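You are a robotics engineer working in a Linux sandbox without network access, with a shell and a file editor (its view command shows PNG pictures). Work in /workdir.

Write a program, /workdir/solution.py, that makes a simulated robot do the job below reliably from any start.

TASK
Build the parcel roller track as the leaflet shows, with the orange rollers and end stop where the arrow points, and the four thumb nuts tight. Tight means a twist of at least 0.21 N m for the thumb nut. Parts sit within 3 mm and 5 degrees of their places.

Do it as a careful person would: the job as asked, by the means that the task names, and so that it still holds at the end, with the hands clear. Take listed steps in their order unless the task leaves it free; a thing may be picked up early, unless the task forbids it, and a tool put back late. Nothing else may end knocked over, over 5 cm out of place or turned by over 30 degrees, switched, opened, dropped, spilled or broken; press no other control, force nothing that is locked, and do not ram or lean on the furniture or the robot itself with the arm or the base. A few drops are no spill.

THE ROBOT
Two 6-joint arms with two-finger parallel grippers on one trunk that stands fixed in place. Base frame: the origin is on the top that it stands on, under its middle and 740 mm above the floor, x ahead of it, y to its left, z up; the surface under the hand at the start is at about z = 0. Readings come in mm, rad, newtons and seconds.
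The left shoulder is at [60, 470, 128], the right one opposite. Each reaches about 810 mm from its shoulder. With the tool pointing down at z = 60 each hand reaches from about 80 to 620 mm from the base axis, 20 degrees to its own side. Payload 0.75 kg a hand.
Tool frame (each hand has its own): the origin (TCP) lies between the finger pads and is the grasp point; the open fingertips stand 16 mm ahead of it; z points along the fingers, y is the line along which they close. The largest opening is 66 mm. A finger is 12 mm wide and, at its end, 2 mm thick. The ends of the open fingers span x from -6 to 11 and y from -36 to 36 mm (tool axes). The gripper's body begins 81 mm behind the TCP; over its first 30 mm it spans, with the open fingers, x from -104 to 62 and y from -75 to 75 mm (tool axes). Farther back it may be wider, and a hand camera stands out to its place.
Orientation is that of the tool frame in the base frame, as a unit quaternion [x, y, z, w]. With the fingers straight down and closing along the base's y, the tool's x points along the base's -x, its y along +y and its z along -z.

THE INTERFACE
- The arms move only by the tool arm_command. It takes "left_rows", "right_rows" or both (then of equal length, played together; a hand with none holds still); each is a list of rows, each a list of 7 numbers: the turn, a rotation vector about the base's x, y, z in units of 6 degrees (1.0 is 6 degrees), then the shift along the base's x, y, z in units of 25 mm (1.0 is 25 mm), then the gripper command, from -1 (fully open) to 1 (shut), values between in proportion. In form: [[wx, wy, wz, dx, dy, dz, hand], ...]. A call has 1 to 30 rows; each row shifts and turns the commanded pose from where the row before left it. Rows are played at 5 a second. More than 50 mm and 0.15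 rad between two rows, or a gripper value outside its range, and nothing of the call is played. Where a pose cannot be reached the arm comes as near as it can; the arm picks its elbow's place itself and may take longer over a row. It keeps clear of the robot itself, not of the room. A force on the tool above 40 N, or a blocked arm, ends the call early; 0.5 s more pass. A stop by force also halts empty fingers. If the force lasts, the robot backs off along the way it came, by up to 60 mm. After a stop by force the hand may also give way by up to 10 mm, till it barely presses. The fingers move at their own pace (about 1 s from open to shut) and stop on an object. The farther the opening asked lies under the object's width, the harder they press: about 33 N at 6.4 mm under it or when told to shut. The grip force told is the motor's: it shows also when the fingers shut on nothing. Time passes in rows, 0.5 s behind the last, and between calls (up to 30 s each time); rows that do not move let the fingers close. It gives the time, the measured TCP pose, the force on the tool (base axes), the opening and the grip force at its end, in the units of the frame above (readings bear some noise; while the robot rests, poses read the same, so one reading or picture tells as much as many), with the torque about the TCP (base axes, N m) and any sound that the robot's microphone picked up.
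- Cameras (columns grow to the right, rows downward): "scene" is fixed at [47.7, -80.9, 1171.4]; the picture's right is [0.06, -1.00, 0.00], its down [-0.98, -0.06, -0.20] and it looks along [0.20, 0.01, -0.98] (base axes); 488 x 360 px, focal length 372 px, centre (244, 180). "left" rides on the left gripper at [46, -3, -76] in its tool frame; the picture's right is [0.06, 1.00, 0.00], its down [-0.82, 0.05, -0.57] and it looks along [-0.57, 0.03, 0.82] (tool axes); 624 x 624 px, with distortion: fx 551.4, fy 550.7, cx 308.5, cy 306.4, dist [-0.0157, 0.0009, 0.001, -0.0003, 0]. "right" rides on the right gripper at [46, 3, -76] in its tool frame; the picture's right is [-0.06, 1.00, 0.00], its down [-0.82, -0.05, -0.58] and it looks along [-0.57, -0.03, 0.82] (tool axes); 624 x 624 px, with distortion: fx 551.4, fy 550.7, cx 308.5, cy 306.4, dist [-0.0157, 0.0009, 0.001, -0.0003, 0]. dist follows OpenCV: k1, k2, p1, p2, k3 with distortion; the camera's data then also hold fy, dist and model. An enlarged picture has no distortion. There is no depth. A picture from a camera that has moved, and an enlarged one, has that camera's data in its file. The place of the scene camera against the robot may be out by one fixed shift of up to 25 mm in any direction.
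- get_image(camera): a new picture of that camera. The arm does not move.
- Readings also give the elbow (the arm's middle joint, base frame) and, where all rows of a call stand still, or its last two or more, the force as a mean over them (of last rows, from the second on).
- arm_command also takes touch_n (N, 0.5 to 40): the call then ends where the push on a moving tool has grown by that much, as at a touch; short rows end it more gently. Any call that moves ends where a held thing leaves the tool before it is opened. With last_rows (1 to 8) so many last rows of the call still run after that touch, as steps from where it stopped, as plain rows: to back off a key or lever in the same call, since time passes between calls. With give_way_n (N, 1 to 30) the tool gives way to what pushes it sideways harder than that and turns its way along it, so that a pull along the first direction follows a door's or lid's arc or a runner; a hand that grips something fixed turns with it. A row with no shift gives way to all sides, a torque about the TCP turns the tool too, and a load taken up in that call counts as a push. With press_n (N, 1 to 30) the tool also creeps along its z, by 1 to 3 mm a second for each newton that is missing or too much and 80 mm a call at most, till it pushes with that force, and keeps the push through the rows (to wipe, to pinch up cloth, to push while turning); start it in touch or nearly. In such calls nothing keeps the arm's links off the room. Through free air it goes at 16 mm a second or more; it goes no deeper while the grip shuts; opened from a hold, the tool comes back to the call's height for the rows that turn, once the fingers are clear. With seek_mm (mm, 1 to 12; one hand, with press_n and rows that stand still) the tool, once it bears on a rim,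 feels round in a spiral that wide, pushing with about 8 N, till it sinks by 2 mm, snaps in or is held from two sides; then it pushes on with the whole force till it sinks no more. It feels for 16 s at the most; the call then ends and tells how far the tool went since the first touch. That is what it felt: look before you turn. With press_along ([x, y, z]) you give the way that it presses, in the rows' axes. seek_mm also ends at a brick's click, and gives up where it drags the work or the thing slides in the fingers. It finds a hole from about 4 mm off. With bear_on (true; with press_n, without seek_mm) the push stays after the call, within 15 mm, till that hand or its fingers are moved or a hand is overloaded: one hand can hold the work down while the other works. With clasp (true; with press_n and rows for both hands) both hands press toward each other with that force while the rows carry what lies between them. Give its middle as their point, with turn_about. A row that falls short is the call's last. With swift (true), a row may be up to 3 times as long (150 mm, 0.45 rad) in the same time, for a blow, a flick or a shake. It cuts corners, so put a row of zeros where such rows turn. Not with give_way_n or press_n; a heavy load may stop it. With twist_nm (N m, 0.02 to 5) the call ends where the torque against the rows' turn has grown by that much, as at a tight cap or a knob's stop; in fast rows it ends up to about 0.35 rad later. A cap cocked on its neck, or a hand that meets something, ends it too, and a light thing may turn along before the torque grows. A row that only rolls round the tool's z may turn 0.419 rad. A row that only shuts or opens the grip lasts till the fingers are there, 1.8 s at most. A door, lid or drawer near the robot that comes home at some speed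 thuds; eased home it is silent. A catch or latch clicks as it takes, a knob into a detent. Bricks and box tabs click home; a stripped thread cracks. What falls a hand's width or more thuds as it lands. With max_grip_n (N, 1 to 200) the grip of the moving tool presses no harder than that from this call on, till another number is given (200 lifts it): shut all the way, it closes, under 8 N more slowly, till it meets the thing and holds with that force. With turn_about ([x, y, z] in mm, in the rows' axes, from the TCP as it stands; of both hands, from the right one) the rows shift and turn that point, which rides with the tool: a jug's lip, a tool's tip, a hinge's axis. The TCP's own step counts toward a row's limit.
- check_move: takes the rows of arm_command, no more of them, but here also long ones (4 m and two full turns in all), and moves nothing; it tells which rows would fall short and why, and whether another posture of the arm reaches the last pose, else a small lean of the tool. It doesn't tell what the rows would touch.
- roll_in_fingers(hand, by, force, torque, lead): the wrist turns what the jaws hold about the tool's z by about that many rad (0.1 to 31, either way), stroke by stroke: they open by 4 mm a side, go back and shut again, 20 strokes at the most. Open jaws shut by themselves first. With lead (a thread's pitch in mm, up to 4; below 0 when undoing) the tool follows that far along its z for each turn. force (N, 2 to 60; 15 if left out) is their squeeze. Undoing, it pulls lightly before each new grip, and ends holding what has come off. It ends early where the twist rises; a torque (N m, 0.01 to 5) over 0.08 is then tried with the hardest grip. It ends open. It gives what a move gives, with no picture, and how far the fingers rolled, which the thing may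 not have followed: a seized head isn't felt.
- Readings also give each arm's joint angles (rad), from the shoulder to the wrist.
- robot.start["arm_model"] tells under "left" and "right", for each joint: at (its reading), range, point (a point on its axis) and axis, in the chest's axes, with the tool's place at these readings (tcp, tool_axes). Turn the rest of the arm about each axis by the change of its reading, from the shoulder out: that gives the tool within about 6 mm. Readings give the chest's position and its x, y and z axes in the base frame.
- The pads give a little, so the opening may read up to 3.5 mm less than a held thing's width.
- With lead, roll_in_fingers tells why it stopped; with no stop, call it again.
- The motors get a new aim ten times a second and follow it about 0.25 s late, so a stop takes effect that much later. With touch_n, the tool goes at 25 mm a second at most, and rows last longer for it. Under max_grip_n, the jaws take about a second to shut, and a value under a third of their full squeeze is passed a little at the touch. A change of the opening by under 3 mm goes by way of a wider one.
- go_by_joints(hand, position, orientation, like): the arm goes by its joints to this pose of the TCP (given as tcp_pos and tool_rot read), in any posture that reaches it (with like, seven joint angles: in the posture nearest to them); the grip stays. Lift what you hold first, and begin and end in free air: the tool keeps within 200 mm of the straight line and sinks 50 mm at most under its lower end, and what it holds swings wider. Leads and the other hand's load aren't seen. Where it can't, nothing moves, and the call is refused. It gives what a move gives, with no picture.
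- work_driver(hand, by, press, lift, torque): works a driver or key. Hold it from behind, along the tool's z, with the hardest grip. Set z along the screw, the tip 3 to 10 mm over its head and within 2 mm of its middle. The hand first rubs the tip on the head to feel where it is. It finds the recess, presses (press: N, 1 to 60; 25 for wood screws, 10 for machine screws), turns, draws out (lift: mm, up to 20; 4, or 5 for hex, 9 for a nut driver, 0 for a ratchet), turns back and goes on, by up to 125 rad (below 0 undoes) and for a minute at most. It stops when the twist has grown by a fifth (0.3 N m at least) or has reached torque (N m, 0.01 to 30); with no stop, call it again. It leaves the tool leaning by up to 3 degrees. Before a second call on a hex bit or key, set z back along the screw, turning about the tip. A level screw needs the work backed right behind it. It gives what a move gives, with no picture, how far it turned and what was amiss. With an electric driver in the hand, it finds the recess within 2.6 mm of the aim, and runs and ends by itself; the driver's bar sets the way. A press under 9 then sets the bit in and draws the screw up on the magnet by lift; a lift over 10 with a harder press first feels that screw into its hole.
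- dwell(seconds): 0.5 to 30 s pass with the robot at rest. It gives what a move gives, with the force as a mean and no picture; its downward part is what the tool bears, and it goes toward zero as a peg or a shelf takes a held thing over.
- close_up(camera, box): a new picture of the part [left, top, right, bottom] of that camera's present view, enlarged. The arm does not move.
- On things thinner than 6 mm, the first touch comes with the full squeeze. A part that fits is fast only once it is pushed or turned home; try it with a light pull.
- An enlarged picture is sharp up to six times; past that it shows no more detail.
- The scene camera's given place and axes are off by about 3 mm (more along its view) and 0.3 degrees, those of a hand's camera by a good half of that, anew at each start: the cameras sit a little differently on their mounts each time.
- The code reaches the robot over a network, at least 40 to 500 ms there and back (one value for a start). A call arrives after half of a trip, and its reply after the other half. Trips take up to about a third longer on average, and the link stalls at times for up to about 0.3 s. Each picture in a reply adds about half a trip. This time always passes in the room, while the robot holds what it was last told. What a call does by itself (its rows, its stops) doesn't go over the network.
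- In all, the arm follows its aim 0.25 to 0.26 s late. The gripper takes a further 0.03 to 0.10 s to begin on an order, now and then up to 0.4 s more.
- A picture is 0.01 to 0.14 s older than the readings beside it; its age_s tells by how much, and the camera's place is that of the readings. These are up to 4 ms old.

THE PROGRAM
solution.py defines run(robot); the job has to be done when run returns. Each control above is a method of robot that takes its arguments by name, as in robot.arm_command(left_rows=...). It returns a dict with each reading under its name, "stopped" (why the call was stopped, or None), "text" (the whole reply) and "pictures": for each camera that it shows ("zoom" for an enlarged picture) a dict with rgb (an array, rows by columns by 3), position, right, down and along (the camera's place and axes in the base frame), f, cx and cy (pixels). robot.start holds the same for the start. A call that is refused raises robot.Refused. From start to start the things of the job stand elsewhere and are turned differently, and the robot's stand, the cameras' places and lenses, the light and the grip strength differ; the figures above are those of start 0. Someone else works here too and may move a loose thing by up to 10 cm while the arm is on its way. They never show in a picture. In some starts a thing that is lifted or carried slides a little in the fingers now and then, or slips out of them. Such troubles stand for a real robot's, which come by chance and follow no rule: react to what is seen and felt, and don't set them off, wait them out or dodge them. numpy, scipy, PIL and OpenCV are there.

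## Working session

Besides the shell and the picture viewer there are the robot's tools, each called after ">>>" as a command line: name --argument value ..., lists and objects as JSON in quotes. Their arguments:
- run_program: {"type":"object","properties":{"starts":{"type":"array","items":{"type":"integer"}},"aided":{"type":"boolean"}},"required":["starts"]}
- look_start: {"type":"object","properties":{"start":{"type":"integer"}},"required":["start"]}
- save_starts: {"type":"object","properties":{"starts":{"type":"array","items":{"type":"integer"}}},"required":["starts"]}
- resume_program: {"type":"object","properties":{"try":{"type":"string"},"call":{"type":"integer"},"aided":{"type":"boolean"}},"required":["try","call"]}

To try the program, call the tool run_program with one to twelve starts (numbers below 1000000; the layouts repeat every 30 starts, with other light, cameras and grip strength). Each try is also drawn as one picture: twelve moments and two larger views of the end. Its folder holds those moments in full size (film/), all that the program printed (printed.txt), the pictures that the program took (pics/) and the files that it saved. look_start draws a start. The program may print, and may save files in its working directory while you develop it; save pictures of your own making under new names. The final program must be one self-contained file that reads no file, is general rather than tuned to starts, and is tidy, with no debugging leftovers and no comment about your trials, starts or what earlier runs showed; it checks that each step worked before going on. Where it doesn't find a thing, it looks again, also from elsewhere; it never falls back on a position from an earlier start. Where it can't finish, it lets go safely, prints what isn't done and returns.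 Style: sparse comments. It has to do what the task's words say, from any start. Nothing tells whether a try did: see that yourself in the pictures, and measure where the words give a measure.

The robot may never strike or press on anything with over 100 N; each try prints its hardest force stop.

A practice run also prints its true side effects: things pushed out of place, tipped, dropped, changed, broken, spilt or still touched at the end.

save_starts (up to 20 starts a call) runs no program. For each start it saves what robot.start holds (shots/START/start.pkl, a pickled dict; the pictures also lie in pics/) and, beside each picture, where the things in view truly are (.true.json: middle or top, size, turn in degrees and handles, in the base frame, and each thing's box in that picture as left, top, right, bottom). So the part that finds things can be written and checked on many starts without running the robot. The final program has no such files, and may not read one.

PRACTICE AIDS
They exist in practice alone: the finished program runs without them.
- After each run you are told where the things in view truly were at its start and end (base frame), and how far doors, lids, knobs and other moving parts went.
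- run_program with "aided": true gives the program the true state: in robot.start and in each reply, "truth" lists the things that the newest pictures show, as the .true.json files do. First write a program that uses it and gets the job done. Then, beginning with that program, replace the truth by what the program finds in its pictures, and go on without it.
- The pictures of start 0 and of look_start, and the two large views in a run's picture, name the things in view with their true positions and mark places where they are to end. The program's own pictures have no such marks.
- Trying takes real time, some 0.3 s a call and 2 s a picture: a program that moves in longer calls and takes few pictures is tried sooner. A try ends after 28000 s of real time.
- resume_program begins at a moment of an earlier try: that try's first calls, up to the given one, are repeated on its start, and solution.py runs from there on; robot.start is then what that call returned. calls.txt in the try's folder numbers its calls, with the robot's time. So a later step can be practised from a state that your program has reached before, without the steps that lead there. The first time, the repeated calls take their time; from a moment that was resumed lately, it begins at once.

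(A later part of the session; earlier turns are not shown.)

```bash
cd /workdir; cat src/e_world.py
```

```text
# ---------------------------------------------------------------- what is known

def doubt(across, height, tilt, yaw):
    return np.array([across, across, height, tilt, tilt, yaw], float)


def agreement(J, matched):
    """The share of edge points that match, along or across the part, whichever is worse."""
    w = unit(J[:, :3])[:, :2] ** 2
    return ((matched @ w + 3 * matched.mean()) / (w.sum(0) + 3)).min()


class Part:
    """A part, with its pose in its holder's frame: the table's (None), the bed's or a hand's."""

    def __init__(self, kind, index):
        self.kind, self.shape, self.index = kind, SHAPES[kind], index
        self.T, self.holder, self.lost = np.eye(4), None, True
        self.goal, self.rack, self.racked, self.found = None, None, False, False


class World:
    """A Kalman filter over the errors of arms and cameras and the poses of all parts, fed with edges in pictures."""

    def __init__(self, start):
        self.arms = {name: Arm(name, start) for name in ('left', 'right')}
        for i, arm in enumerate(self.arms.values()):
            arm.index = 6 + 30 * i + np.arange(30)
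        self.scene = np.zeros(6)
        kinds = [kind for kind, count in COUNT.items() for _ in range(count)]
        self.parts = [Part(kind, 66 + 6 * i + np.arange(6)) for i, kind in enumerate(kinds)]
        self.bed, self.whites, self.leaflets = self.parts[0], {}, []
        self.forget()

    def forget(self):
        """Keeps the estimates, but doubts them as much as at first."""
        self.P = np.diag(np.r_[doubt(15, 15, .006, .006), ARM_DOUBT, ARM_DOUBT, np.zeros(6 * len(self.parts))] ** 2)
        for p in self.known():
            self.lay(p, p.T)

    def of(self, *kinds):
        return [p for p in self.parts if p.kind in kinds]

    def refit(self, views):
        """Fits the same pictures anew, now that the errors are known well enough for the filter to be linear."""
        self.forget()
        prior = np.diag(self.P).copy()
        x = np.concatenate([self.scene] + [np.r_[a.x[:REST.start], np.zeros(6)] for a in self.arms.values()])
        for view in views:
            self.advance(view)
            self.observe(view, limit=3)
        self.nudge(self.P[:, :len(x)] @ (-x / np.maximum(prior[:len(x)], 1e-12)))

    def other(self, arm):
        return self.arms['right' if arm.name == 'left' else 'left']

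    def put(self, part, T, holder, sigma):
        """Sets a part's pose in the base frame afresh."""
        part.holder, part.lost, part.racked = holder, False, False
        part.T = inv(self.frame(holder)[0]) @ T
        self.P[part.index] = self.P[:, part.index] = 0
        self.blur(part, sigma)

    def blur(self, part, sigma):
        """Adds doubt, given along the base's axes, to a part's pose."""
        R = self.where(part)[:3, :3]
        A = block_diag(R.T, R.T) * sigma
        if part.kind in ROLLERS + ROUND:
            A[3 if part.kind in ROLLERS else 5] = 0
        self.P[np.ix_(part.index, part.index)] += A @ A.T

    def frame(self, thing, postures=None):
        """A thing's pose, and how it moves with the filter's state."""
        G = np.zeros((6, len(self.P)))
        if thing is None:
            return np.eye(4), G
        if isinstance(thing, Part):
            T, G = self.frame(thing.holder, postures)
            T = T @ thing.T
            G[:, thing.index] = adjoint(T)
            return T, G
        a = postures[thing.name] if postures else thing.a
        F = thing.true_frames(a)
        J, i = thing.twists(F), thing.index
        G[:, i[ZERO]], G[:, i[SAG]] = J, J * thing.loads(a)
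        G[:, i[BASE]], G[:, i[REST]] = adjoint(pose(thing.shoulder)), adjoint(F[-1])
        return F[-1], G

    def where(self, thing, postures=None):
        if isinstance(thing, Part):
            return self.where(thing.holder, postures) @ thing.T
        return np.eye(4) if thing is None else thing.tool(postures[thing.name] if postures else None)

    def camera(self, view):
        if view.camera == 'scene':
            G = np.zeros((6, len(self.P)))
            G[:, :6] = adjoint(view.given)
            return view.given @ exp6(self.scene), G
        arm = self.arms[view.camera]
        T, G = self.frame(arm, view.postures)
        T = T @ arm.mount @ exp6(arm.x[MOUNT])
        G[:, arm.index[MOUNT]] = adjoint(T)
        return T, G

    def fixtures(self):
        for p in self.parts:
            if p.racked:
                p.rack = flat(*p.T[:2, 3], 0, yaw_of(p.T))
        return [(RACK, p.rack) for p in self.parts if p.rack is not None] + [(MAST, np.eye(4))]

    def bodies(self, parts, postures=None):
        arms = [b for name, arm in self.arms.items() for b in arm.bodies(postures[name] if postures else None)]
        return [(p.shape, self.where(p, postures)) for p in parts] + self.fixtures() + arms

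    def known(self):
        return [p for p in self.parts if not p.lost]

    def accept(self, view):
        """Notes the arms' postures for a new picture, and balances its colours."""
        if view.camera in self.arms:
            arm = self.arms[view.camera]
            a = arm.angles(view.given @ inv(arm.mount))
            arm.a = arm.a + wrap(a - arm.a)
        view.postures = {name: arm.a for name, arm in self.arms.items()}
        self.advance(view)
        self.whites[view.camera] = view.balance(self.camera(view)[0], self.bodies(self.known()), self.whites.get(view.camera))
        return view

    def advance(self, view):
        """What the arm model leaves unexplained changes as the arm moves."""
        for name, arm in self.arms.items():
            i, keep = arm.index[REST], np.exp(-norm(view.postures[name] - arm.last_seen) / .5 - .02)
            arm.x[REST] *= keep
            self.P[i] *= keep
            self.P[:, i] *= keep
            self.P[i, i] += (1 - keep ** 2) * ARM_DOUBT[REST] ** 2
            arm.last_seen = view.postures[name]

    def save(self):
        return self.P.copy(), self.scene.copy(), [a.x.copy() for a in self.arms.values()], [p.T for p in self.parts]

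    def restore(self, saved):
        self.P, self.scene = saved[0].copy(), saved[1].copy()
        for arm, x in zip(self.arms.values(), saved[2]):
            arm.x = x.copy()
        for part, T in zip(self.parts, saved[3]):
            part.T = T

    def nudge(self, dx):
        self.scene += dx[:6]
        for arm in self.arms.values():
            arm.x += dx[arm.index]
        for part in self.parts:
            part.T = part.T @ exp6(dx[part.index])

    def acquire(self, view, part, place, nudges):
        """Fits a part from several first guesses, made by place(nudge); gives how well the best one fits."""
        tries = []
        for i, nudge in enumerate(nudges):
            place(nudge)
            tries.append((self.observe(view, [part], learn=False).get(part, (0, 0))[1], -i))
            if tries[-1][0] > .8:
                break
        share, i = max(tries)
        place(nudges[-i if share > .55 else 0])
        if share > .55:
            self.observe(view, [part])
        return share

    def acquire_lying(self, view, part, T):
        steps = (0, 0), (8, 0), (-8, 0), (0, 7), (0, -7), (18, 0), (-18, 0), (8, 7), (8, -7), (-8, 7), (-8, -7)
        T = flat(*T[:3, 3], yaw_of(T))
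        return self.acquire(view, part, lambda d: self.lay(part, T @ shift(*d)), steps[:1 if part.kind in ROUND else None])

    def acquire_held(self, view, part):
        arm, T = part.holder, part.T
        steps = [shift(x, 0, z) @ turn('y', p) for z in (0, 5) for x in (0, 7, -7) for p in (0, .06, -.06, .14, -.14, .24, -.24)]
        return self.acquire(view, part, lambda D: self.put(part, arm.tool() @ D @ T, arm, doubt(3, 3, .04, .04)), steps)

    def lay(self, part, T):
        racked = part.kind in ROLLERS and T[2, 3] > 17
        height = RACK_HEIGHT if racked else 10 * (part.kind in ROLLERS)
        self.put(part, flat(*T[:2, 3], height, yaw_of(T)), None, doubt(40, .3 if racked else .05, .04 / part.shape.size, .1))
        part.racked = racked

    def aim(self, view, reach=90):
        """Turns a hand camera that is still far off until the parts lie about where it shows them."""
        Tc, G = self.camera(view)
        parts = self.known()
        bodies = self.bodies(parts, view.postures)
        S = view.samples(Tc, bodies, range(len(parts)), 10)
        if len(S['u']) < 60:
            return
        rolls = DEG * np.arange(-6, 6.1, 2)
        sets = [dict(S, u=view.c + (S['u'] - view.c) @ turn('z', r)[:2, :2]) for r in rolls]
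        sets = [{name: a[view.within(s['u'])] for name, a in s.items()} for s in sets]
        _, i, d = view.best_shift(sets, reach)
        # The shift tells where the middle of the parts lies in the picture, the roll how they are turned.
        centre = view.rays(S['u'].mean(0)[None])[0]
        z = S['z'].mean()
        seen = self.frame(parts[np.bincount(S['body']).argmax()], view.postures)[1]
        D = inv(adjoint(Tc)) @ (seen - G)
        H = np.array([[1 / z, 0, -centre[0] / z, 0, 1, 0], [0, 1 / z, -centre[1] / z, -1, 0, 0], [0, 0, 0, 0, 0, 1]]) @ D
        gain = self.P @ H.T @ inv(H @ self.P @ H.T + np.diag([.008, .008, .025]) ** 2)
        self.nudge(gain @ np.r_[d / view.f, -rolls[i]])

    def observe(self, view, only=None, limit=6., learn=True):
        """Fits the parts to a picture. Gives for each part how many edge points should show and the share that do."""
        parts = self.known()
        Tc, Gc = self.camera(view)
        bodies = self.bodies(parts, view.postures)
        S = view.samples(Tc, bodies, [i for i, p in enumerate(parts) if only is None or p in only])
        counts = np.bincount(S['body'], minlength=len(parts))
        used = np.flatnonzero(counts >= 6)
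        if not len(used):
            return {}
        S = {name: a[counts[S['body']] >= 6] for name, a in S.items()}
        rows = [np.flatnonzero(S['body'] == i) for i in used]
        Z = [inv(Tc) @ bodies[i][1] for i in used]
        D = np.vstack([inv(adjoint(bodies[i][1])) @ (self.frame(parts[i], view.postures)[1] - Gc) for i in used])
        shake = np.vstack([inv(adjoint(z)) for z in Z]) * doubt(.1, .1, .0003, .0003)
        scale = view.f[0] / S['z']
        slack = np.concatenate([(.05 + .2 / scale[k].mean()) * doubt(1, 1, 1 / parts[i].shape.size, 1 / parts[i].shape.size)
                                for i, k in zip(used, rows)])
        C = D @ self.P @ D.T + shake @ shake.T + np.diag(slack ** 2)
        fine = np.maximum(.6, .12 * scale)
        y, u, J = np.zeros(len(C)), S['u'].copy(), np.zeros((len(scale), 6))
        valid, reach, post = np.ones(len(used)), None, C
        for stage in range(7):
            spread = np.zeros(len(u))
            for b, k in enumerate(rows):
                M = Z[b] @ exp6(y[6 * b:6 * b + 6])
                Xc = apply(M, S['X'][k])
                u[k] = view.pixels(Xc)
                g = S['n'][k] * view.f / Xc[:, 2:]
                g = np.c_[g, -(g * Xc[:, :2]).sum(1) / Xc[:, 2]] @ M[:3, :3]
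                J[k] = np.c_[g, np.cross(S['X'][k], g)]
                spread[k] = np.sqrt(((J[k] @ C[6 * b:6 * b + 6, 6 * b:6 * b + 6]) * J[k]).sum(1))
            reach = np.clip(3 * spread + 2, 0, np.minimum(limit * scale + 2, 36)) if reach is None else .6 * reach
            final = (reach < 5 * fine).all() or stage == 6
            reach = np.maximum(reach, 4 * fine)
            offset, fit = view.match(S, u, reach)
            body = np.searchsorted(used, S['body'])
            step = np.zeros(len(C))
            for tight in .6, .4, .25, .18, .18, .18:
                r = offset - (J * step.reshape(-1, 6)[body]).sum(1)
                share = np.array([agreement(J[k], (fit[k] > 0) & (abs(r[k]) < 1.5 * fine[k])) for k in rows])
                if final and tight < .2:
                    valid = share > .4
                w = valid[body] * fit / (1 + (r / (tight * reach)) ** 2) ** 2 * .25 / fine ** 2
                A = block_diag(*[(J[k].T * w[k]) @ J[k] for k in rows])
                pull = np.concatenate([(J[k].T * w[k]) @ offset[k] for k in rows]) + A @ y
                keep = inv(np.eye(len(C)) + A @ C)
                step = C @ keep @ pull - y
            y += step
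            if final:
                break
        if learn:
            PD = self.P @ D.T
            self.nudge(PD @ keep @ pull)
            self.P -= PD @ keep @ A @ PD.T
            self.P = (self.P + self.P.T) / 2
        view.fit = S, u, r, fit
        return {parts[i]: (len(k), s) for i, k, s in zip(used, rows, share)}
```

```bash
cd /workdir; cat src/f_find.py src/g_plan.py
```

```text
# ---------------------------------------------------------------- finding parts

AREA = (20, 690), (-560, 660)
CELL = 1.5


def ringed(name, x, y, gap, weight=1.):
    """A patch of a map that counts for a part, with a border that counts against it."""
    return [(name, -x, x, -y, y, weight),
            (name, -x, x, y + gap, y + gap + 5, -.35 * weight), (name, -x, x, -y - gap - 5, -y - gap, -.35 * weight),
            (name, x + gap, x + gap + 5, -y, y, -.15 * weight), (name, -x - gap - 5, -x - gap, -y, y, -.15 * weight)]


def mirrored(name, x0, x1, y0, y1, weight):
    return [(name, x0, x1, y0, y1, weight / 2), (name, -x1, -x0, -y1, -y0, weight / 2)]


# For each kind: the turns to try, in degrees, and the patches (map, x from, x to, y from, y to, weight) that make its score.
TEMPLATES = {
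    'bed': (range(0, 360, 4), [('red', -105, 50, -7, 7, .5), ('red', 55, 80, -16, 16, .3), ('red', 80, 104, -4, 4, .2),
                               ('red', -105, 45, 15, 30, -.5), ('red', -105, 45, -30, -15, -.5)]),
    'rail': (range(0, 180, 2), ringed('blue', 153, 6, 7)),
    'bar': (range(0, 180, 2), ringed('yellow', 153, 5, 6)),
    'stop': (range(0, 180, 5), mirrored('red', 34, 72, -6, 6, .7) + [('black', -26, 26, -9, 9, .3), ('red', -24, 24, -6, 6, -.7)]
             + mirrored('red', 34, 72, 13, 19, -.5)),
    'orange': (range(0, 180, 5), ringed('orange', 44, 7, 10)),
    'steel': (range(0, 180, 5), ringed('shiny', 44, 8, 10) + mirrored('cap', 45, 51, -6, 6, .6)),
    'nut': ([0], ringed('brass', 10, 10, 7)),
    'spacer': ([0], ringed('dark', 6, 6, 7, 1.2)),
}
# A map's material, and two heights at which a part's footprint shows that material from any side.
FOOTPRINTS = {'red': (RED, 10, 10), 'blue': (BLUE, 4, 22), 'yellow': (YELLOW, 4, 15), 'black': (BLACK, 10, 22),
              'orange': (ORANGE, 22, 22), 'brass': (BRASS, 4, 15), 'dark': (BLACK, 4, 10), 'wood': (WOOD, 4, 4)}


class Plan:
    """A picture as maps of materials, seen from above."""

    def __init__(self, view, Tc, area=AREA):
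        self.xs, self.ys = (np.arange(lo, hi, CELL) for lo, hi in area)
        self.view, self.Tc, self.layers, self.maps = view, Tc, {}, {}

    def layer(self, z):
        if z not in self.layers:
            image, covered = self.view.from_above(self.Tc, self.xs, self.ys, z)
            self.layers[z] = traits(image), covered
        return self.layers[z]

    def material(self, m, z):
        seen, covered = self.layer(z)
        return likeness(seen, m, (.07, .07, .06)) * covered

    def map(self, name):
        if name in FOOTPRINTS and name not in self.maps:
            m, low, high = FOOTPRINTS[name]
            self.maps[name] = np.minimum(self.material(m, low), self.material(m, high))
        elif name not in self.maps:
            (red, blue, level), covered = self.layer(22)
            plain = np.exp(-(np.maximum(red, 0) / .16) ** 2 - (np.minimum(blue, 0) / .2) ** 2) * (red > -.3) * covered
            window = np.ones((7, 7), np.uint8)
            high, low = cv2.dilate(level, window), cv2.erode(level, window)
            self.maps['shiny'] = plain * np.clip(((high - low) / (high + .1) - .1) / .2, 0, 1) * (level > .25)
            self.maps['cap'] = np.clip((cv2.morphologyEx(level, cv2.MORPH_CLOSE, window) / (level + .1) - 1), 0, 1) * covered
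        return np.float32(self.maps[name])

    def at(self, name, X):
        i, j = (np.clip(((v - axis[0]) / CELL).round().astype(int), 0, len(axis) - 1) for v, axis in zip(X.T, (self.xs, self.ys)))
        return self.map(name)[i, j]

    def proposals(self, kind, least=.3, most=14):
        """Likely poses on the table, the best first."""
        turns, patches = TEMPLATES[kind]
        seeds = np.argwhere(cv2.blur(self.map('black' if kind == 'stop' else patches[0][0]), (7, 7)) > .3)
        seeds = seeds[seeds.sum(1) % 2 == 0] if len(seeds) > 8000 else seeds
        if not len(seeds):
            return []
        best, angle = np.zeros(len(seeds)), np.zeros(len(seeds))
        for degrees in turns:
            R = turn('z', degrees * DEG)[:2, :2]
            p = seeds @ R
            reach = np.array([max(abs(v) for q in patches for v in q[i:i + 2]) for i in (1, 3)]) / CELL + 3
            origin = np.floor(p.min(0) - reach)
            size = (p.max(0) + reach - origin).astype(int) + 1
            M = np.c_[R[::-1, ::-1], (R @ origin)[::-1]]
            i, j = (p - origin).round().astype(int).T
            sums, score = {}, 0
            for name, *box, weight in patches:
                if name not in sums:
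                    sums[name] = cv2.integral(cv2.warpAffine(self.map(name), M, tuple(size[::-1]),
                                                             flags=cv2.WARP_INVERSE_MAP), sdepth=cv2.CV_32F)
                x0, x1, y0, y1 = np.round(np.array(box) / CELL).astype(int) + [0, 1, 0, 1]
                s = sums[name]
                score += weight * (s[i + x1, j + y1] - s[i + x0, j + y1] - s[i + x1, j + y0] + s[i + x0, j + y0]) / (x1 - x0) / (y1 - y0)
            angle[score > best] = degrees * DEG
            best = np.maximum(best, score)
        X, found = np.c_[self.xs[seeds[:, 0]], self.ys[seeds[:, 1]]], []
        while best.max() > least and len(found) < most:
            k = best.argmax()
            found.append((flat(*X[k], 0, angle[k]), best[k]))
            d = abs((X - X[k]) @ found[-1][0][:2, :2])
            best[(d < [.25 * SHAPES[kind].size + 9, 13]).all(1)] = 0
        return found


def discover(world, view, area=AREA):
    """Looks in a picture for the parts that are missing."""
    plan = Plan(view, world.camera(view)[0], area)
    beside = [[x, y, 0] for x in range(-40, 41, 10) for y in (-20, -17, 17, 20)]
    for kind in COUNT:
        missing = [p for p in world.of(kind) if p.lost]
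        for T, score in plan.proposals(kind) if missing else ():
            racked = kind in ROLLERS and plan.at('wood', apply(T, beside)[:, :2]).mean() > .3
            T = T @ shift(z=RACK_HEIGHT if racked else 10 * (kind in ROLLERS))
            skin = apply(T, SHAPES[kind].skin)
            inside = [apply(inv(world.where(p)), skin) for p in world.known()]
            if score < .5 or any(((X > p.shape.lo - 3) & (X < p.shape.hi + 3)).all(1).mean() > .1 for X, p in zip(inside, world.known())):
                continue
            part = min(missing, key=lambda p: norm(p.T[:2, 3] - T[:2, 3]))
            saved = world.save()
            share = world.acquire_lying(view, part, T)
            if share > .66 or score > .8 and (racked or kind not in ROLLERS + ROUND):
                part.found = True
                missing.remove(part)
                if not missing:
                    break
            else:
                world.restore(saved)
                part.lost = True


def find_leaflets(world, view):
    """The leaflet's foot is the first long line behind the bed. Those of the jobs next door stand in line with it."""
    racks = [T[1, 3] for shape, T in world.fixtures() if shape is RACK] + [world.bed.T[1, 3] + y for y in (-350, 350)]
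    middle = (min(racks) + max(racks)) / 2
    xs = np.arange(apply(world.bed.T, world.bed.shape.skin)[:, 0].max() + 35, AREA[0][1])
    level = cv2.GaussianBlur(view.from_above(world.camera(view)[0], xs, middle + np.arange(-190., 190), 0)[0].mean(2), (0, 0), .6)
    line = np.median(abs(level[2:] - level[:-2]), 1)
    X = np.vstack([apply(p.T, p.shape.skin) for p in world.known()])
    line[xs[1:-1] < X[abs(X[:, 1] - middle) < 190, 0].max()] = 0
    world.leaflets = [shift(xs[np.argmax(line > .5 * line.max())] - 2, middle + y) @ turn('y', .58) for y in (-790, 0, 790)]


# ---------------------------------------------------------------- planning

class Trouble(Exception):
    pass


# For each kind: its width between the fingers, the height of the fingertips on it, and the offsets to try along it.
GRIPS = {'rail': (18, 6, (0, 18, -18)), 'bar': (16, 4, (0, 18, -18)), 'stop': (26, 5, (0,)), 'steel': (20, -8, (0,)),
         'orange': (20, -8, (0,)), 'spacer': (19, 2.5, (0,)), 'nut': (27.5, 3, (0,))}
PICK_GAP, PLACE_GAP, LIFT, HOVER = 12., 6., 65., 22.


def entry_height(kind):
    """How high a part is when it first meets the studs or the rails."""
    return 49. if kind in ROLLERS else STUD_TOP


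def grasps(kind):
    """Tool poses in the part's frame, with their costs."""
    _, tips, offsets = GRIPS[kind]
    return [(shift(x, 0, tips + 6 * abs(np.sin(p * DEG))) @ turn('y', p * DEG) @ DOWN @ shift(2.5, 0, -16), (p / 15) ** 2 + abs(x) / 30)
            for x in offsets for p in (0, 10, -10, 20, -20, 30, -30, 40, -40)]


def symmetries(kind):
    """Turns that leave a part the same, with their costs."""
    yaws = np.arange(0, 360, 15 if kind in ROUND else 180) * DEG
    rolls = (0, 10, -10, 17, -17, 25, -25) if kind in ROLLERS else (0,)
    return np.array([turn('z', y) @ turn('x', r * DEG) for y in yaws for r in rolls]), np.tile(np.square(rolls) / 150, len(yaws))


class Space:
    """What an arm has to keep clear of."""

    def __init__(self, world, arm, ignore=None, alone=False):
        self.arm, self.other = arm, None
        bodies = [(p.shape, world.where(p)) for p in world.parts if p.found and p is not ignore and p.holder is not arm]
        bodies += world.fixtures() + [(FOOT, pose(a.shoulder * [1, 1, 0])) for a in world.arms.values()]
        bodies += [(LEAFLET, T) for T in world.leaflets]
        boxes = [(T[:3, :3] @ M.T, apply(T, box.mean(0)), abs(M @ (box[1] - box[0])) / 2, r)
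                 for shape, T in bodies for box, (M, r) in zip(shape.boxes, shape.rounding)]
        self.R, self.centre, self.half, self.radius = map(np.array, zip(*boxes))
        self.extent = (abs(self.R) @ self.half[..., None])[..., 0]
        if not alone:
            other = world.other(arm)
            centres, radii = other.balls(other.a)
            tips = apply(other.tool(), [[0, y, z] for y in (-30, 30) for z in (-5, -50)])
            self.other = np.vstack([centres, tips]), np.r_[radii, 25, 25, 38, 38]

    def distance(self, X, horizon):
        """From each point to the nearest thing, up to the horizon."""
        flat_X = X.reshape(-1, 3)
        least = np.full(len(flat_X), float(horizon))
        lo, hi = self.centre - self.extent - horizon, self.centre + self.extent + horizon
        for i in np.flatnonzero(((lo < flat_X.max(0)) & (hi > flat_X.min(0))).all(1)):
            q = abs((flat_X - self.centre[i]) @ self.R[i]) - self.half[i]
            across = np.hypot(*np.maximum(q[:, :2] + self.radius[i], 0).T) - self.radius[i]
            least = np.minimum(least, np.hypot(np.maximum(across, 0), np.maximum(q[:, 2], 0)))
        if self.other:
            for centre, r in zip(*self.other):
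                least = np.minimum(least, norm(flat_X - centre) - r - 10)
        return least.reshape(X.shape[:-1])

    def clearance(self, A, width, held=None, horizon=30):
        """For a stack of postures: the room round the fingers and what they hold, and round the rest of the arm."""
        X = FINGER_POINTS + [0, width / 2, 0]
        X = np.vstack([X, X * [1, -1, 1]] + ([apply(held.T, held.shape.skin)] if held else []))
        centres, radii = self.arm.balls(A)
        arm = np.minimum(self.distance(centres, horizon + radii.max()), centres[..., 2] - 30) - radii
        return self.distance(apply(self.arm.tool(A), X), horizon).min(-1), arm.min(-1)

    def site_costs(self, poses, width, rise, sweep=False):
        """The cost of each tool pose as a place to work at, coming from rise above it."""
        A = self.arm.solve(np.stack([shift(z=z) @ poses for z in (0, .3 * rise, .6 * rise, rise)], 1))
        if sweep:
            A = np.concatenate([A] + [A[:, :1] + [0, 0, 0, 0, 0, r] for r in (-1.6, -1.2, -.8, -.4, .4, .8, 1.2, 1.6)], 1)
        room, cost = self.arm.room(A).min(1), np.full(len(poses), np.inf)
        k = np.flatnonzero(room > 0)
        if len(k):
            fingers, rest = (c.min(1) for c in self.clearance(A[k], width))
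            tight = 4 / (fingers + .3) + 15 / np.maximum(rest, 1) + .25 / (room[k] + .1) + .1 * A[k, 0, 5] ** 2
            cost[k] = np.where((fingers > .7) & (rest > 8), tight, np.inf)
        return cost

    def route(self, goal):
        """Postures that lead the arm to the goal through free air."""
        arm = self.arm

        def room(A):
            return np.minimum(*self.clearance(A, arm.width, arm.held))

        def free(a, b, margin):
            A = np.linspace(a, b, int(abs(b - a) @ [25, 25, 18, 8, 10, 8]) + 2)
            return room(A).min() >= margin and arm.tool(A)[:, 2, 3].min() > min(100, *arm.tool(A[[0, -1]])[:, 2, 3]) - 5

        def raised(a, z):
            T = arm.tool(a)
            b = arm.solve(shift(z=max(0, z - T[2, 3])) @ T)
            return np.clip(a + wrap(b - a), arm.limits[0] - .05, arm.limits[1] + .05)

        ends = np.clip(room(np.array([arm.a, goal])) - 3, -1, 20)
        if free(arm.a, goal, 20):
            return [goal]
        rng = np.random.default_rng(0)
        for detours in 0, 40:
            for z in 135, 170, 220, 280:
                a, b = raised(arm.a, z), raised(goal, z)
                if not (free(arm.a, a, ends[0]) and free(b, goal, ends[1])):
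                    continue
                if free(a, b, 18):
                    return [a, b, goal]
                for k in range(detours):
                    via = a + (b - a) * rng.uniform(0, 1, 6) + rng.normal(0, .15 + k / 60, 6) * [1, .5, .5, 0, 0, 1]
                    via[3:5] = (a + b)[3] / 2, ((a + b)[[1, 2, 4]].sum() / 2) - via[1] - via[2]
                    if arm.room(via) > 0 and free(a, via, 18) and free(via, b, 18):
                        return [a, via, b, goal]
        raise Trouble('no free way for the %s arm' % arm.name)

    def viewpoints(self, target, distances, margin):
        """Free postures in which the arm's camera looks at the target."""
        leans = [turn('y', p * DEG) @ turn('x', r * DEG) for p, r in ((0, 0), (-18, 0), (18, 0), (-10, 14), (-10, -14), (-32, 0))]
        poses = np.array([flat(*target, az * DEG) @ lean @ DOWN @ shift(.57 * d - 46, 0, 76 - .82 * d)
                          for d in distances for az in range(0, 360, 20) for lean in leans])
        A = self.arm.solve(poses)
        A = A[(self.arm.room(A) > .1) & (poses[:, 2, 3] > 100 + margin) & (abs(poses[:, 1, 3]) < 620) & (poses[:, 0, 3] > 60)]
        return A[np.minimum(*self.clearance(A, 66, horizon=margin + 1)) >= margin] if len(A) else A


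class Move:
    """An arm takes a part by a grasp, after the turn spin, and brings it to the pose end."""

    def __init__(self, cost=np.inf, arm=None, part=None, grasp=None, spin=None, end=None, goal=None):
        self.cost, self.arm, self.part, self.grasp, self.spin, self.end, self.goal = cost, arm, part, grasp, spin, end, goal


def options(space, kind, T, width, rise, threaded=False):
    """For each grasp, the least cost of working at a part's pose T, and the turn that gives it."""
    G, (S, extra) = np.array([g for g, _ in grasps(kind)]), symmetries(kind)
    G = G[:1] if threaded else G
    cost = np.full((len(grasps(kind)), len(S)), np.inf)
    cost[:len(G)] = space.site_costs((T @ S @ G[:, None]).reshape(-1, 4, 4), width, rise, threaded).reshape(len(G), -1) + extra
    return cost.min(1), S[cost.argmin(1)]


def pick_options(world, arm, part, T=None):
    space = Space(world, arm, part, alone=True)
    return options(space, part.kind, world.where(part) if T is None else T, GRIPS[part.kind][0] + PICK_GAP, LIFT)


def place_options(world, arm, kind, goal):
    rise = entry_height(kind) + HOVER - goal[2, 3]
    return options(Space(world, arm, alone=True), kind, world.where(world.bed) @ goal, GRIPS[kind][0] + PLACE_GAP, rise, kind == 'nut')


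def combine(arm, part, pick, place, end, goal=None):
    G, extra = zip(*grasps(part.kind))
    total = pick[0] + place[0] + extra
    k = total.argmin()
    return Move(total[k], arm, part, G[k], pick[1][k], end @ place[1][k], goal)


def relay(world, part, picks, takers):
    """A move to a free spot on the table from which another arm can take the part on."""
    arms, best, tried = list(world.arms.values()), Move(), 0
    spots = np.array([flat(x, y, 10 * (part.kind in ROLLERS), yaw) for x in range(110, 540, 15) for y in range(-260, 320, 15)
                      for yaw in ([0] if part.kind in ROUND else [0, PI / 2])])
    reach = np.max([norm(spots[:, :2, 3] - a.shoulder[:2]) for a in arms], 0)
    spots, reach = spots[reach < 660], reach[reach < 660]
    room = Space(world, arms[0], part, alone=True).distance(apply(spots, part.shape.skin[::3]), 40).min(1)
    for k in np.argsort(np.maximum(reach, 545) - 2.5 * room):
        if room[k] < 12 or tried > 8 and best.arm or tried > 60:
            continue
        tried += 1
        there = {arm: pick_options(world, arm, part, spots[k]) for arm in arms}
        for arm, place in takers.items():
            giver = world.other(arm)
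            move = combine(giver, part, picks[giver], there[giver], spots[k])
            move.cost += combine(arm, part, there[arm], place, spots[k]).cost + 60 / room[k]
            best = min(best, move, key=lambda m: m.cost)
    return best


def next_move(world, kind, goals):
    """Shares the loose parts of a kind out among the goals, and gives the hardest of those moves."""
    arms = list(world.arms.values())
    parts = [p for p in world.of(kind) if p.goal is None and not p.lost]
    picks = [{arm: pick_options(world, arm, p) for arm in arms} for p in parts]
    places = [{arm: place_options(world, arm, kind, g) for arm in arms} for g in goals]
    moves = [[min((combine(arm, p, pick[arm], place[arm], g, g) for arm in arms), key=lambda m: m.cost)
              for g, place in zip(goals, places)] for p, pick in zip(parts, picks)]
    cost = np.minimum([[m.cost for m in row] for row in moves], 100)
    pairs = sorted(zip(*linear_sum_assignment(cost)), key=lambda ij: (cost[ij] == 100, -cost[ij]))
    for i, j in pairs:
        move = moves[i][j] if cost[i, j] < 100 else relay(world, parts[i], picks[i], places[j])
        if move.cost < np.inf:
            return move
    raise Trouble('no arm can bring a %s to its place' % kind)
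```

```bash
cd /workdir; cat src/h_rig.py src/i_job.py
```

```text
# ---------------------------------------------------------------- moving and looking

# How far each joint trails its command through friction, at the least.
FRICTION = np.array([.002, .007, .003, .0022, .0022, .002])


def pace(amount):
    """Shares of a way that takes this many rows at full speed, with a gentle start and end."""
    n = 1
    while np.minimum(np.minimum(np.arange(n) + 1, n - np.arange(n)) / 2.5, 1).sum() < amount:
        n += 1
    speed = np.minimum(np.minimum(np.arange(n) + 1, n - np.arange(n)), 2.5)
    return speed.cumsum() / speed.sum()


def rows_needed(poses, speed):
    steps = np.array([log6(inv(a) @ b) for a, b in zip(poses, poses[1:])])
    return len(steps) * max(norm(steps[:, :3]).max() / speed, norm(steps[:, 3:]).max() / .115)


class Rig:
    def __init__(self, robot):
        self.robot, self.world = robot, World(robot.start)
        self.arms = list(self.world.arms.values())
        self.lenses = {name: View(name, picture) for name, picture in robot.start['pictures'].items()}

    def call(self, control, **arguments):
        reply = getattr(self.robot, control)(**arguments)
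        for arm in self.arms:
            arm.read(reply)
        return reply

    def send(self, arm, rows, **options):
        for i in range(0, len(rows), 30):
            reply = self.call('arm_command', **{arm.name + '_rows': [[*map(float, r), arm.squeeze] for r in rows[i:i + 30]]}, **options)
            if reply['stopped']:
                arm.resume()
                raise Trouble('the %s arm stopped: %s' % (arm.name, reply['stopped']))
        return reply

    def play(self, arm, path, gain=.7, **options):
        """Leads the arm through postures, allowing for its joints' friction and learning their sag."""
        rows, last = [], arm.a
        for a in path:
            arm.friction = np.clip(arm.friction + (a - last) / .0004, -1, 1)
            T = arm.frames(a + arm.bias + FRICTION * arm.friction)[-1]
            rows.append(np.r_[log6(T @ inv(arm.command))[3:] / (6 * DEG), (T - arm.command)[:3, 3] / 25])
            last, arm.command = a, T
        self.send(arm, rows, **options)
        arm.bias = arm.bias + gain * np.clip(last - arm.a, -.03, .03)

    def swing(self, arm, goal):
        t = pace(rows_needed(arm.frames(np.linspace(arm.a, goal, 16))[-1], 38))
        self.play(arm, arm.a + t[:, None] * (goal - arm.a))

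    def travel(self, arm, goal):
        try:
            route = Space(self.world, arm).route(goal)
        except Trouble:
            self.make_way(self.world.other(arm))
            route = Space(self.world, arm).route(goal)
        for a in route:
            if abs(a - arm.a).max() > .02:
                self.swing(arm, a)

    def make_way(self, arm):
        for a in Space(self.world, arm).route(arm.aside(.15, 250, 240)):
            self.swing(arm, a)

    def glide(self, arm, T, speed=12., **options):
        """Takes the tool straight to the true pose T."""
        now = arm.tool()
        path = arm.solve(between(now, T, pace(rows_needed([now, T], speed))))
        path = arm.a + wrap(path - arm.a)
        if arm.room(path).min() < min(-.05, arm.room(arm.a)):
            raise Trouble('the %s arm cannot reach' % arm.name)
        self.play(arm, path, **options)

    def miss(self, arm, T, points):
        """How far points of the tool are from where T has them; height counts for less."""
        return norm((apply(arm.tool(), points) - apply(T, points)) * [1, 1, .35]).max()

    def settle(self, arm, T, points, tolerance, tries=8):
        for _ in range(tries):
            self.glide(arm, T)
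            if self.miss(arm, T, points) < tolerance:
                break

    def rise(self, arm, height):
        self.glide(arm, shift(z=height) @ arm.tool(), 15)

    def grip(self, arm, width):
        arm.squeeze = float(np.clip(1 - width / 33, -1, 1))
        self.send(arm, np.zeros((1, 6)))

    def shoot(self, camera, box=None):
        if box is None:
            return View(camera, self.robot.get_image(camera=camera)['pictures'][camera])
        return View(camera, self.robot.close_up(camera=camera, box=[int(v) for v in box])['pictures']['zoom'])

    def eye(self, arm, a=None):
        return arm.tool(a) @ arm.mount @ exp6(arm.x[MOUNT])

    def frame_round(self, arm, X):
        """The box of the arm's camera that holds these points, or None if that is about all of it."""
        lens = self.lenses[arm.name]
        u = lens.pixels(apply(inv(self.eye(arm)), X))
        side = max(np.ptp(u, axis=0).max(), lens.size[0] / 4)
        corner = np.clip((u.min(0) + u.max(0) - side) / 2, 0, lens.size - side)
        return np.r_[corner, corner + side] if side < .8 * lens.size.min() else None

    def overview(self):
        """The scene camera's view of the table, enlarged piece by piece."""
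        lens = self.lenses['scene']
        u = np.clip(lens.pixels(apply(inv(lens.given), [[x, y, 0] for x in (50, 650) for y in (-500, 620)])), 0, lens.size)
        size = -(-lens.size // 3)
        lo, hi = u.min(0), u.max(0)
        xs, ys = (np.linspace(lo[i], hi[i] - size[i], int((hi[i] - lo[i]) / (size[i] - 3)) + 1).astype(int) for i in (0, 1))
        tiles = [self.robot.close_up(camera='scene', box=[int(v) for v in (x, y, x + size[0], y + size[1])])['pictures']['zoom']
                 for x in xs for y in ys]
        return self.world.accept(stitch(self.robot.get_image(camera='scene')['pictures']['scene'], tiles))

    def look(self, arm):
        return self.world.accept(self.shoot(arm.name))

    def look_together(self, arm, points):
        """Pictures from the arm's own camera and from the other one's."""
        watcher, before = self.world.other(arm), arm.a
        second, own = self.shoot(watcher.name, self.frame_round(watcher, points)), self.look(arm)
        arm.a = (before + arm.a) / 2
        self.world.accept(second)
        arm.a = own.postures[arm.name]
        return own, second

    def post_watcher(self, arm, part):
        """Brings the other arm's camera to where it sees the held part across the holding arm's line of sight."""
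        world, watcher = self.world, self.world.other(arm)
        X = apply(world.where(part), part.shape.skin[::len(part.shape.skin) // 25 + 1])
        target, space = X.mean(0), Space(world, watcher)
        A = space.viewpoints(target, (320, 420, 520) if part.shape.size > 100 else (280, 360, 460), 45)
        if min(space.clearance(watcher.a, watcher.width)) > 25 and unit(target - self.eye(watcher)[:3, 3]) @ self.eye(watcher)[:3, 2] > .96:
            A = np.vstack([A, watcher.a])
        if not len(A):
            return
        eyes = self.eye(watcher, A)[:, :3, 3]
        cost = 3 * (unit(target - eyes) @ unit(target - self.eye(arm)[:3, 3])) ** 2 + norm(target - eyes) / 300
        cost += .25 * abs(A - watcher.a).max(1) + .6 * (A != watcher.a).any(1)
        bodies = [(part.shape, world.where(part))] + arm.bodies()
        best = np.argsort(cost)[:60]
        hidden = np.array([(cast(eyes[k], unit(X - eyes[k]), bodies)[2] > 0).mean() for k in best])
        for k in best[np.argsort(cost[best] + 4 * hidden)][:4]:
            try:
                route = space.route(A[k])
            except Trouble:
                continue
            for a in route:
                if abs(a - watcher.a).max() > .02:
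                    self.swing(watcher, a)
            return


# ---------------------------------------------------------------- the job

def mean_share(result):
    return sum(n * s for n, s in result.values()) / (sum(n for n, _ in result.values()) + 30)


def key_points(kind):
    """The points of a part that have to meet the studs or the notches."""
    x = {'rail': STUD_X, 'bar': STUD_X, 'stop': STUD_Y, 'steel': STUD_Y, 'orange': STUD_Y}.get(kind, 0)
    return np.array([[-x, 0, 0], [x, 0, 0], [0, 0, 15]], float)


class Job(Rig):
    def __init__(self, robot):
        super().__init__(robot)
        self.move = None

    # ------------------------------------------------------------ finding

    def park(self):
        for arm in self.arms:
            if self.world.bed.found:
                self.travel(arm, arm.aside(PI / 2, 230, 270))
            else:
                self.swing(arm, arm.aside(PI / 2, 230, 270))

    def review(self, view, limit=6.):
        """Fits the parts to a picture, and looks in it for those that are missing or not where they were."""
        world = self.world
        result = world.observe(view, limit=limit)
        for part, (n, share) in result.items():
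            if part.holder is None and n >= 25 and share < .55:
                saved = world.save()
                better = world.acquire_lying(view, part, part.T)
                if better > max(.65, share + .15):
                    result[part] = n, better
                else:
                    world.restore(saved)
                    part.lost = share < .2
        if any(p.lost for p in world.parts):
            discover(world, view)
        return result

    def survey(self):
        """Finds the parts, and learns from them where the arms and cameras truly are."""
        world = self.world
        self.park()
        for _ in range(3):
            overview = self.overview()
            discover(world, overview)
            if world.bed.found:
                break
        else:
            raise Trouble('the track bed is not to be seen')
        find_leaflets(world, overview)
        views = []
        for arm in self.arms:
            own = np.array([p.T[:3, 3] for p in world.known() if (p.T - world.bed.T)[1, 3] * arm.side > 0] or [world.bed.T[:3, 3]])
            middle = world.bed.T[:3, 3] * [1, 1, 0]
            targets = [middle, middle, middle + [0, 70 * arm.side, 0], own.mean(0), own[(own[:, 1] * arm.side).argmax()] - [0, 60 * arm.side, 0],
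                       middle + [120, 100 * arm.side, 0], middle]
            count = 0
            for target in targets * 2:
                view = self.calibrate(arm, target, count)
                views += [view] * bool(view)
                count += bool(view)
                if count == len(targets):
                    break
            else:
                raise Trouble('the %s camera does not show the parts' % arm.name)
            self.make_way(arm)
        world.refit(views + [overview])
        find_leaflets(world, overview)

    def calibrate(self, arm, target, count):
        """Looks at the target from where that tells most about the arm."""
        world, space = self.world, Space(self.world, arm)
        A = space.viewpoints(target, (420,) if count == 0 else (280, 350), 70 if count < 2 else 40)
        A = A[np.random.default_rng(len(A)).permutation(len(A))[:120]]
        if not len(A):
            return None
        gains = []
        for a in A:
            T, G = world.frame(arm, {arm.name: a})
            D = inv(adjoint(T)) @ (G - world.frame(world.bed)[1]) / doubt(.5, .5, .002, .002)[:, None]
            gains.append(np.linalg.slogdet(np.eye(6) + D @ world.P @ D.T)[1] * (count > 0) - .3 * abs(a - arm.a).max()
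                         - 8 * (1 + T[2, 2]) * (count == 0))
        self.travel(arm, A[np.argmax(gains)])
        view, saved = self.look(arm), world.save()
        if count == 0:
            world.aim(view)
        if mean_share(world.observe(view, limit=12, learn=count < 3)) < .5:
            world.restore(saved)
            return None
        if count >= 3:
            self.review(view)
        return view

    def look_at(self, target, distances, arm=None):
        """Takes a picture of a spot with a hand camera, from a new side."""
        arm = arm or min(self.arms, key=lambda a: norm(a.shoulder[:2] - target[:2]))
        self.grip(arm, 66)
        A = Space(self.world, arm, alone=True).viewpoints(target, distances, 30)
        A = A[abs(A - arm.a).max(1) > .3]
        if len(A):
            goal = A[np.argmin(4 * self.eye(arm, A)[:, 2, 2] + .4 * abs(A - arm.a).max(1))]
            self.clear_for(arm, goal[None])
            self.travel(arm, goal)
        view = self.look(arm)
        return view, self.review(view)

    def search(self, kind):
        """Looks for missing parts of a kind: where they were last, then from above, then all over the table."""
        def missing():
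            return [p for p in self.world.of(kind) if p.lost]

        for part in missing():
            for distances in ((330, 380), (400, 460)) * part.found:
                if part.lost:
                    self.look_at(part.T[:3, 3] * [1, 1, 0], distances)
        if missing():
            self.park()
            discover(self.world, self.overview())
        for x, y in [(x, y) for y in (0, -200, 200, -380, 400, 550) for x in (160, 350, 520)]:
            if missing():
                self.look_at(np.array([x, y, 0.]), (330, 400))
        if missing():
            raise Trouble('a %s is not to be found' % kind)

    # ------------------------------------------------------------ carrying

    def clear_for(self, arm, A):
        """Moves the other arm away if it is near any of these postures."""
        other = self.world.other(arm)
        centres, radii = arm.balls(A)
        centres = np.concatenate([centres, apply(arm.tool(A), [[0, 0, -30]])], 1)
        there, sizes = Space(self.world, arm).other
        reach = 170 * any(p.shape.size > 100 for p in [self.move.part] if self.move) if self.move else 60
        if (norm(centres[:, :, None] - there) - np.r_[radii, max(reach, 80)][:, None] - sizes).min() < 45:
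            self.make_way(other)

    def pick(self, move):
        world, arm, part = self.world, move.arm, move.part
        width = GRIPS[part.kind][0]
        planned = world.where(part) @ move.spin @ move.grasp
        above = arm.solve(shift(z=LIFT) @ planned)
        self.clear_for(arm, above[None])
        arm.squeeze = -1.
        self.travel(arm, above)
        self.glide(arm, shift(z=LIFT - 8) @ planned)
        world.blur(part, doubt(1, 0, 0, .5 / part.shape.size))
        n, share = self.review(self.look(arm)).get(part, (0, 0))
        T = world.where(part) @ move.spin @ move.grasp
        if share < .5 or part.lost:
            part.lost |= norm((T - planned)[:3, 3]) < 5
            raise Trouble('the %s is not where it was' % part.kind)
        if not np.isfinite(Space(world, arm, part, alone=True).site_costs(T[None], width + PICK_GAP - 2, 40)[0]) or norm((T - planned)[:3, 3]) > 25:
            raise Trouble('the %s has to be taken another way' % part.kind)
        self.grip(arm, width + PICK_GAP)
        points = np.array([[-30., 0, 16], [30, 0, 16]])
        self.settle(arm, shift(z=part.shape.hi[2] - GRIPS[part.kind][1] + 8) @ T, points, 1.5)
        self.glide(arm, shift(z=6) @ T, 6)
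        self.settle(arm, T, points, .7, 4)
        self.grip(arm, 0)
        if not width - 4.5 < arm.width < width + 2:
            part.lost = True
            raise Trouble('the fingers missed the %s' % part.kind)
        world.put(part, world.where(part) @ move.spin, arm, doubt(1, 1, .02, .02))
        arm.held = part
        self.rise(arm, LIFT)
        self.follow([self.look(arm)], part)

    def follow(self, views, part, slack=1.):
        """Fits pictures of a held part, which may have slid in the fingers."""
        world = self.world
        world.blur(part, slack * doubt(1, 1, .015, .008))
        shares = []
        for view in views:
            world.advance(view)
            n, share = world.observe(view).get(part, (0, 0))
            if view is views[0] and share < .55:
                saved = world.save()
                if world.acquire_held(view, part) > max(.55, share):
                    n, share = world.observe(view, [part], learn=False)[part]
                else:
                    world.restore(saved)
            shares.append(share)
        if max(shares) < .45:
            raise Trouble('the %s is not to be seen in the fingers' % part.kind)

    def seat(self, move):
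        """Where the part belongs on the bed; a roller goes by the rails as they lie."""
        if move.part.kind not in ROLLERS:
            return move.end
        x = move.goal[0, 3]
        a, b = sorted((apply(p.T, [x * np.sign(p.T[0, 0]), 0, 0]) for p in self.world.of('rail')), key=lambda X: X[1])
        return flat(*(a + b)[:2] / 2, 0, np.arctan2(a[0] - b[0], b[1] - a[1])) @ shift(-x) @ move.end

    def insert(self, move):
        """Lowers the held part onto the studs or into the notches."""
        world, arm, part = self.world, move.arm, move.part
        entry, bottom = entry_height(part.kind), move.end[2, 3]

        def target(z):
            return world.where(world.bed) @ shift(z=z - bottom) @ self.seat(move) @ inv(part.T)

        def points():
            return apply(part.T, key_points(part.kind))

        def look(slack):
            X = apply(world.where(part), np.vstack([key_points(part.kind) + d for d in 45 * np.r_[np.eye(3), -np.eye(3)]]))
            self.follow(self.look_together(arm, X), part, slack)

        above = arm.solve(target(entry + HOVER))
        self.clear_for(arm, np.array([above, arm.solve(target(bottom))]))
        self.travel(arm, above)
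        self.glide(arm, target(entry + HOVER - 6))
        self.post_watcher(arm, part)
        for _ in range(4):
            world.blur(world.bed, doubt(.7, 0, 0, .003))
            self.settle(arm, target(entry + 9), points(), 1.5)
            for _ in range(4):
                look(1.)
                if self.miss(arm, target(world.where(part)[2, 3]), points()) < 2.5:
                    break
                self.settle(arm, target(entry + 8), points(), 1.)
            self.settle(arm, target(entry + 5), points(), .8, 3)
            self.settle(arm, target(entry + 2), points(), .45)
            if part.kind == 'nut':
                return self.screw(move)
            for z in entry - 2, entry - 7:
                self.glide(arm, target(z), 4, gain=.5)
            world.blur(world.bed, doubt(.7, 0, 0, .003))
            look(1.5)
            heights = apply(world.where(part), key_points(part.kind)[:2])[:, 2]
            if heights.max() < entry - 3.5 and np.ptp(heights) < 4.5:
                break
            self.rise(arm, entry + 12 - heights.min())
        else:
            raise Trouble('the %s does not go in' % part.kind)
        z = heights.mean()
        for z in np.linspace(z, bottom + 3, int((z - bottom) / 11) + 2)[1:]:
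            self.glide(arm, target(z), 5, gain=.5)
        for _ in range(3):
            self.glide(arm, target(bottom + .3), 4, gain=.5)
            if world.where(part)[2, 3] < bottom + 1.2:
                break

    def release(self, arm, holder, T):
        part = arm.held
        self.grip(arm, GRIPS[part.kind][0] + PLACE_GAP)
        self.world.put(part, T, holder, doubt(1, .5, .5 / part.shape.size, 1 / part.shape.size))
        arm.held = None

    def place(self, move):
        world, arm, part = self.world, move.arm, move.part
        self.insert(move)
        seat = self.seat(move)
        self.release(arm, world.bed, world.where(world.bed) @ seat)
        part.goal = move.goal
        self.rise(arm, max(entry_height(part.kind) + HOVER - 5 - seat[2, 3], 30))
        self.grip(arm, 66)
        world.blur(world.bed, doubt(1, 0, 0, .005))
        result = self.review(self.look(arm))
        self.confirm(part, result)

    def confirm(self, part, result):
        off = norm(apply(part.T, key_points(part.kind)) - apply(self.move.end, key_points(part.kind))).max()
        if result.get(part, (0, 0))[1] < .45 or off > 2.8:
            print('doubt', part.kind, result.get(part), off)

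    def set_down(self, move):
        """Lays the held part on the table."""
        world, arm, part = self.world, move.arm, move.part
        above = arm.solve(shift(z=LIFT) @ move.end @ inv(part.T))
        self.clear_for(arm, above[None])
        self.travel(arm, above)
        self.glide(arm, shift(z=30) @ move.end @ inv(part.T))
        self.follow([self.look(arm)], part)
        T = move.end @ inv(part.T)
        for z in 12, 4:
            self.glide(arm, shift(z=z) @ T, 6)
        self.settle(arm, shift(z=-.3) @ T, np.zeros((1, 3)), .6, 3)
        self.release(arm, None, move.end)
        world.lay(part, move.end)
        self.rise(arm, LIFT - 8)
        self.grip(arm, 66)
        self.review(self.look(arm))

    def screw(self, move):
        raise SystemExit

    def recover(self):
        """After a mishap: notes what the hands still hold, and lifts them clear."""
        for arm in self.arms:
            part = arm.held
            if part and arm.width < GRIPS[part.kind][0] - 6:
                self.world.lay(part, self.world.where(part) * [[1], [1], [0], [1]])
                part.lost, arm.held = True, None
            if not arm.held and arm.squeeze > .9:
                self.grip(arm, min(arm.width + PICK_GAP, 66) if arm.width > 5 else 20)
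            z = arm.tool()[2, 3]
            if z < 110:
                self.rise(arm, min(60, 125 - z))

    def step(self, kind, goals):
        world = self.world
        if not any(arm.held for arm in self.arms):
            self.move = None
            self.search(kind)
            self.move = next_move(world, kind, goals)
            self.pick(self.move)
        if self.move.goal is None:
            self.set_down(self.move)
        else:
            self.place(self.move)

    def open_goals(self, kind):
        return [g for g in GOALS[kind] if not any(p.goal is g for p in self.world.of(kind))]

    def build(self):
        for kind in GOALS:
            troubles = 0
            while self.open_goals(kind):
                try:
                    self.step(kind, self.open_goals(kind))
                except Trouble as trouble:
                    print('Trying again:', trouble)
                    troubles += 1
                    if troubles > 6:
                        raise
                    self.recover()
```

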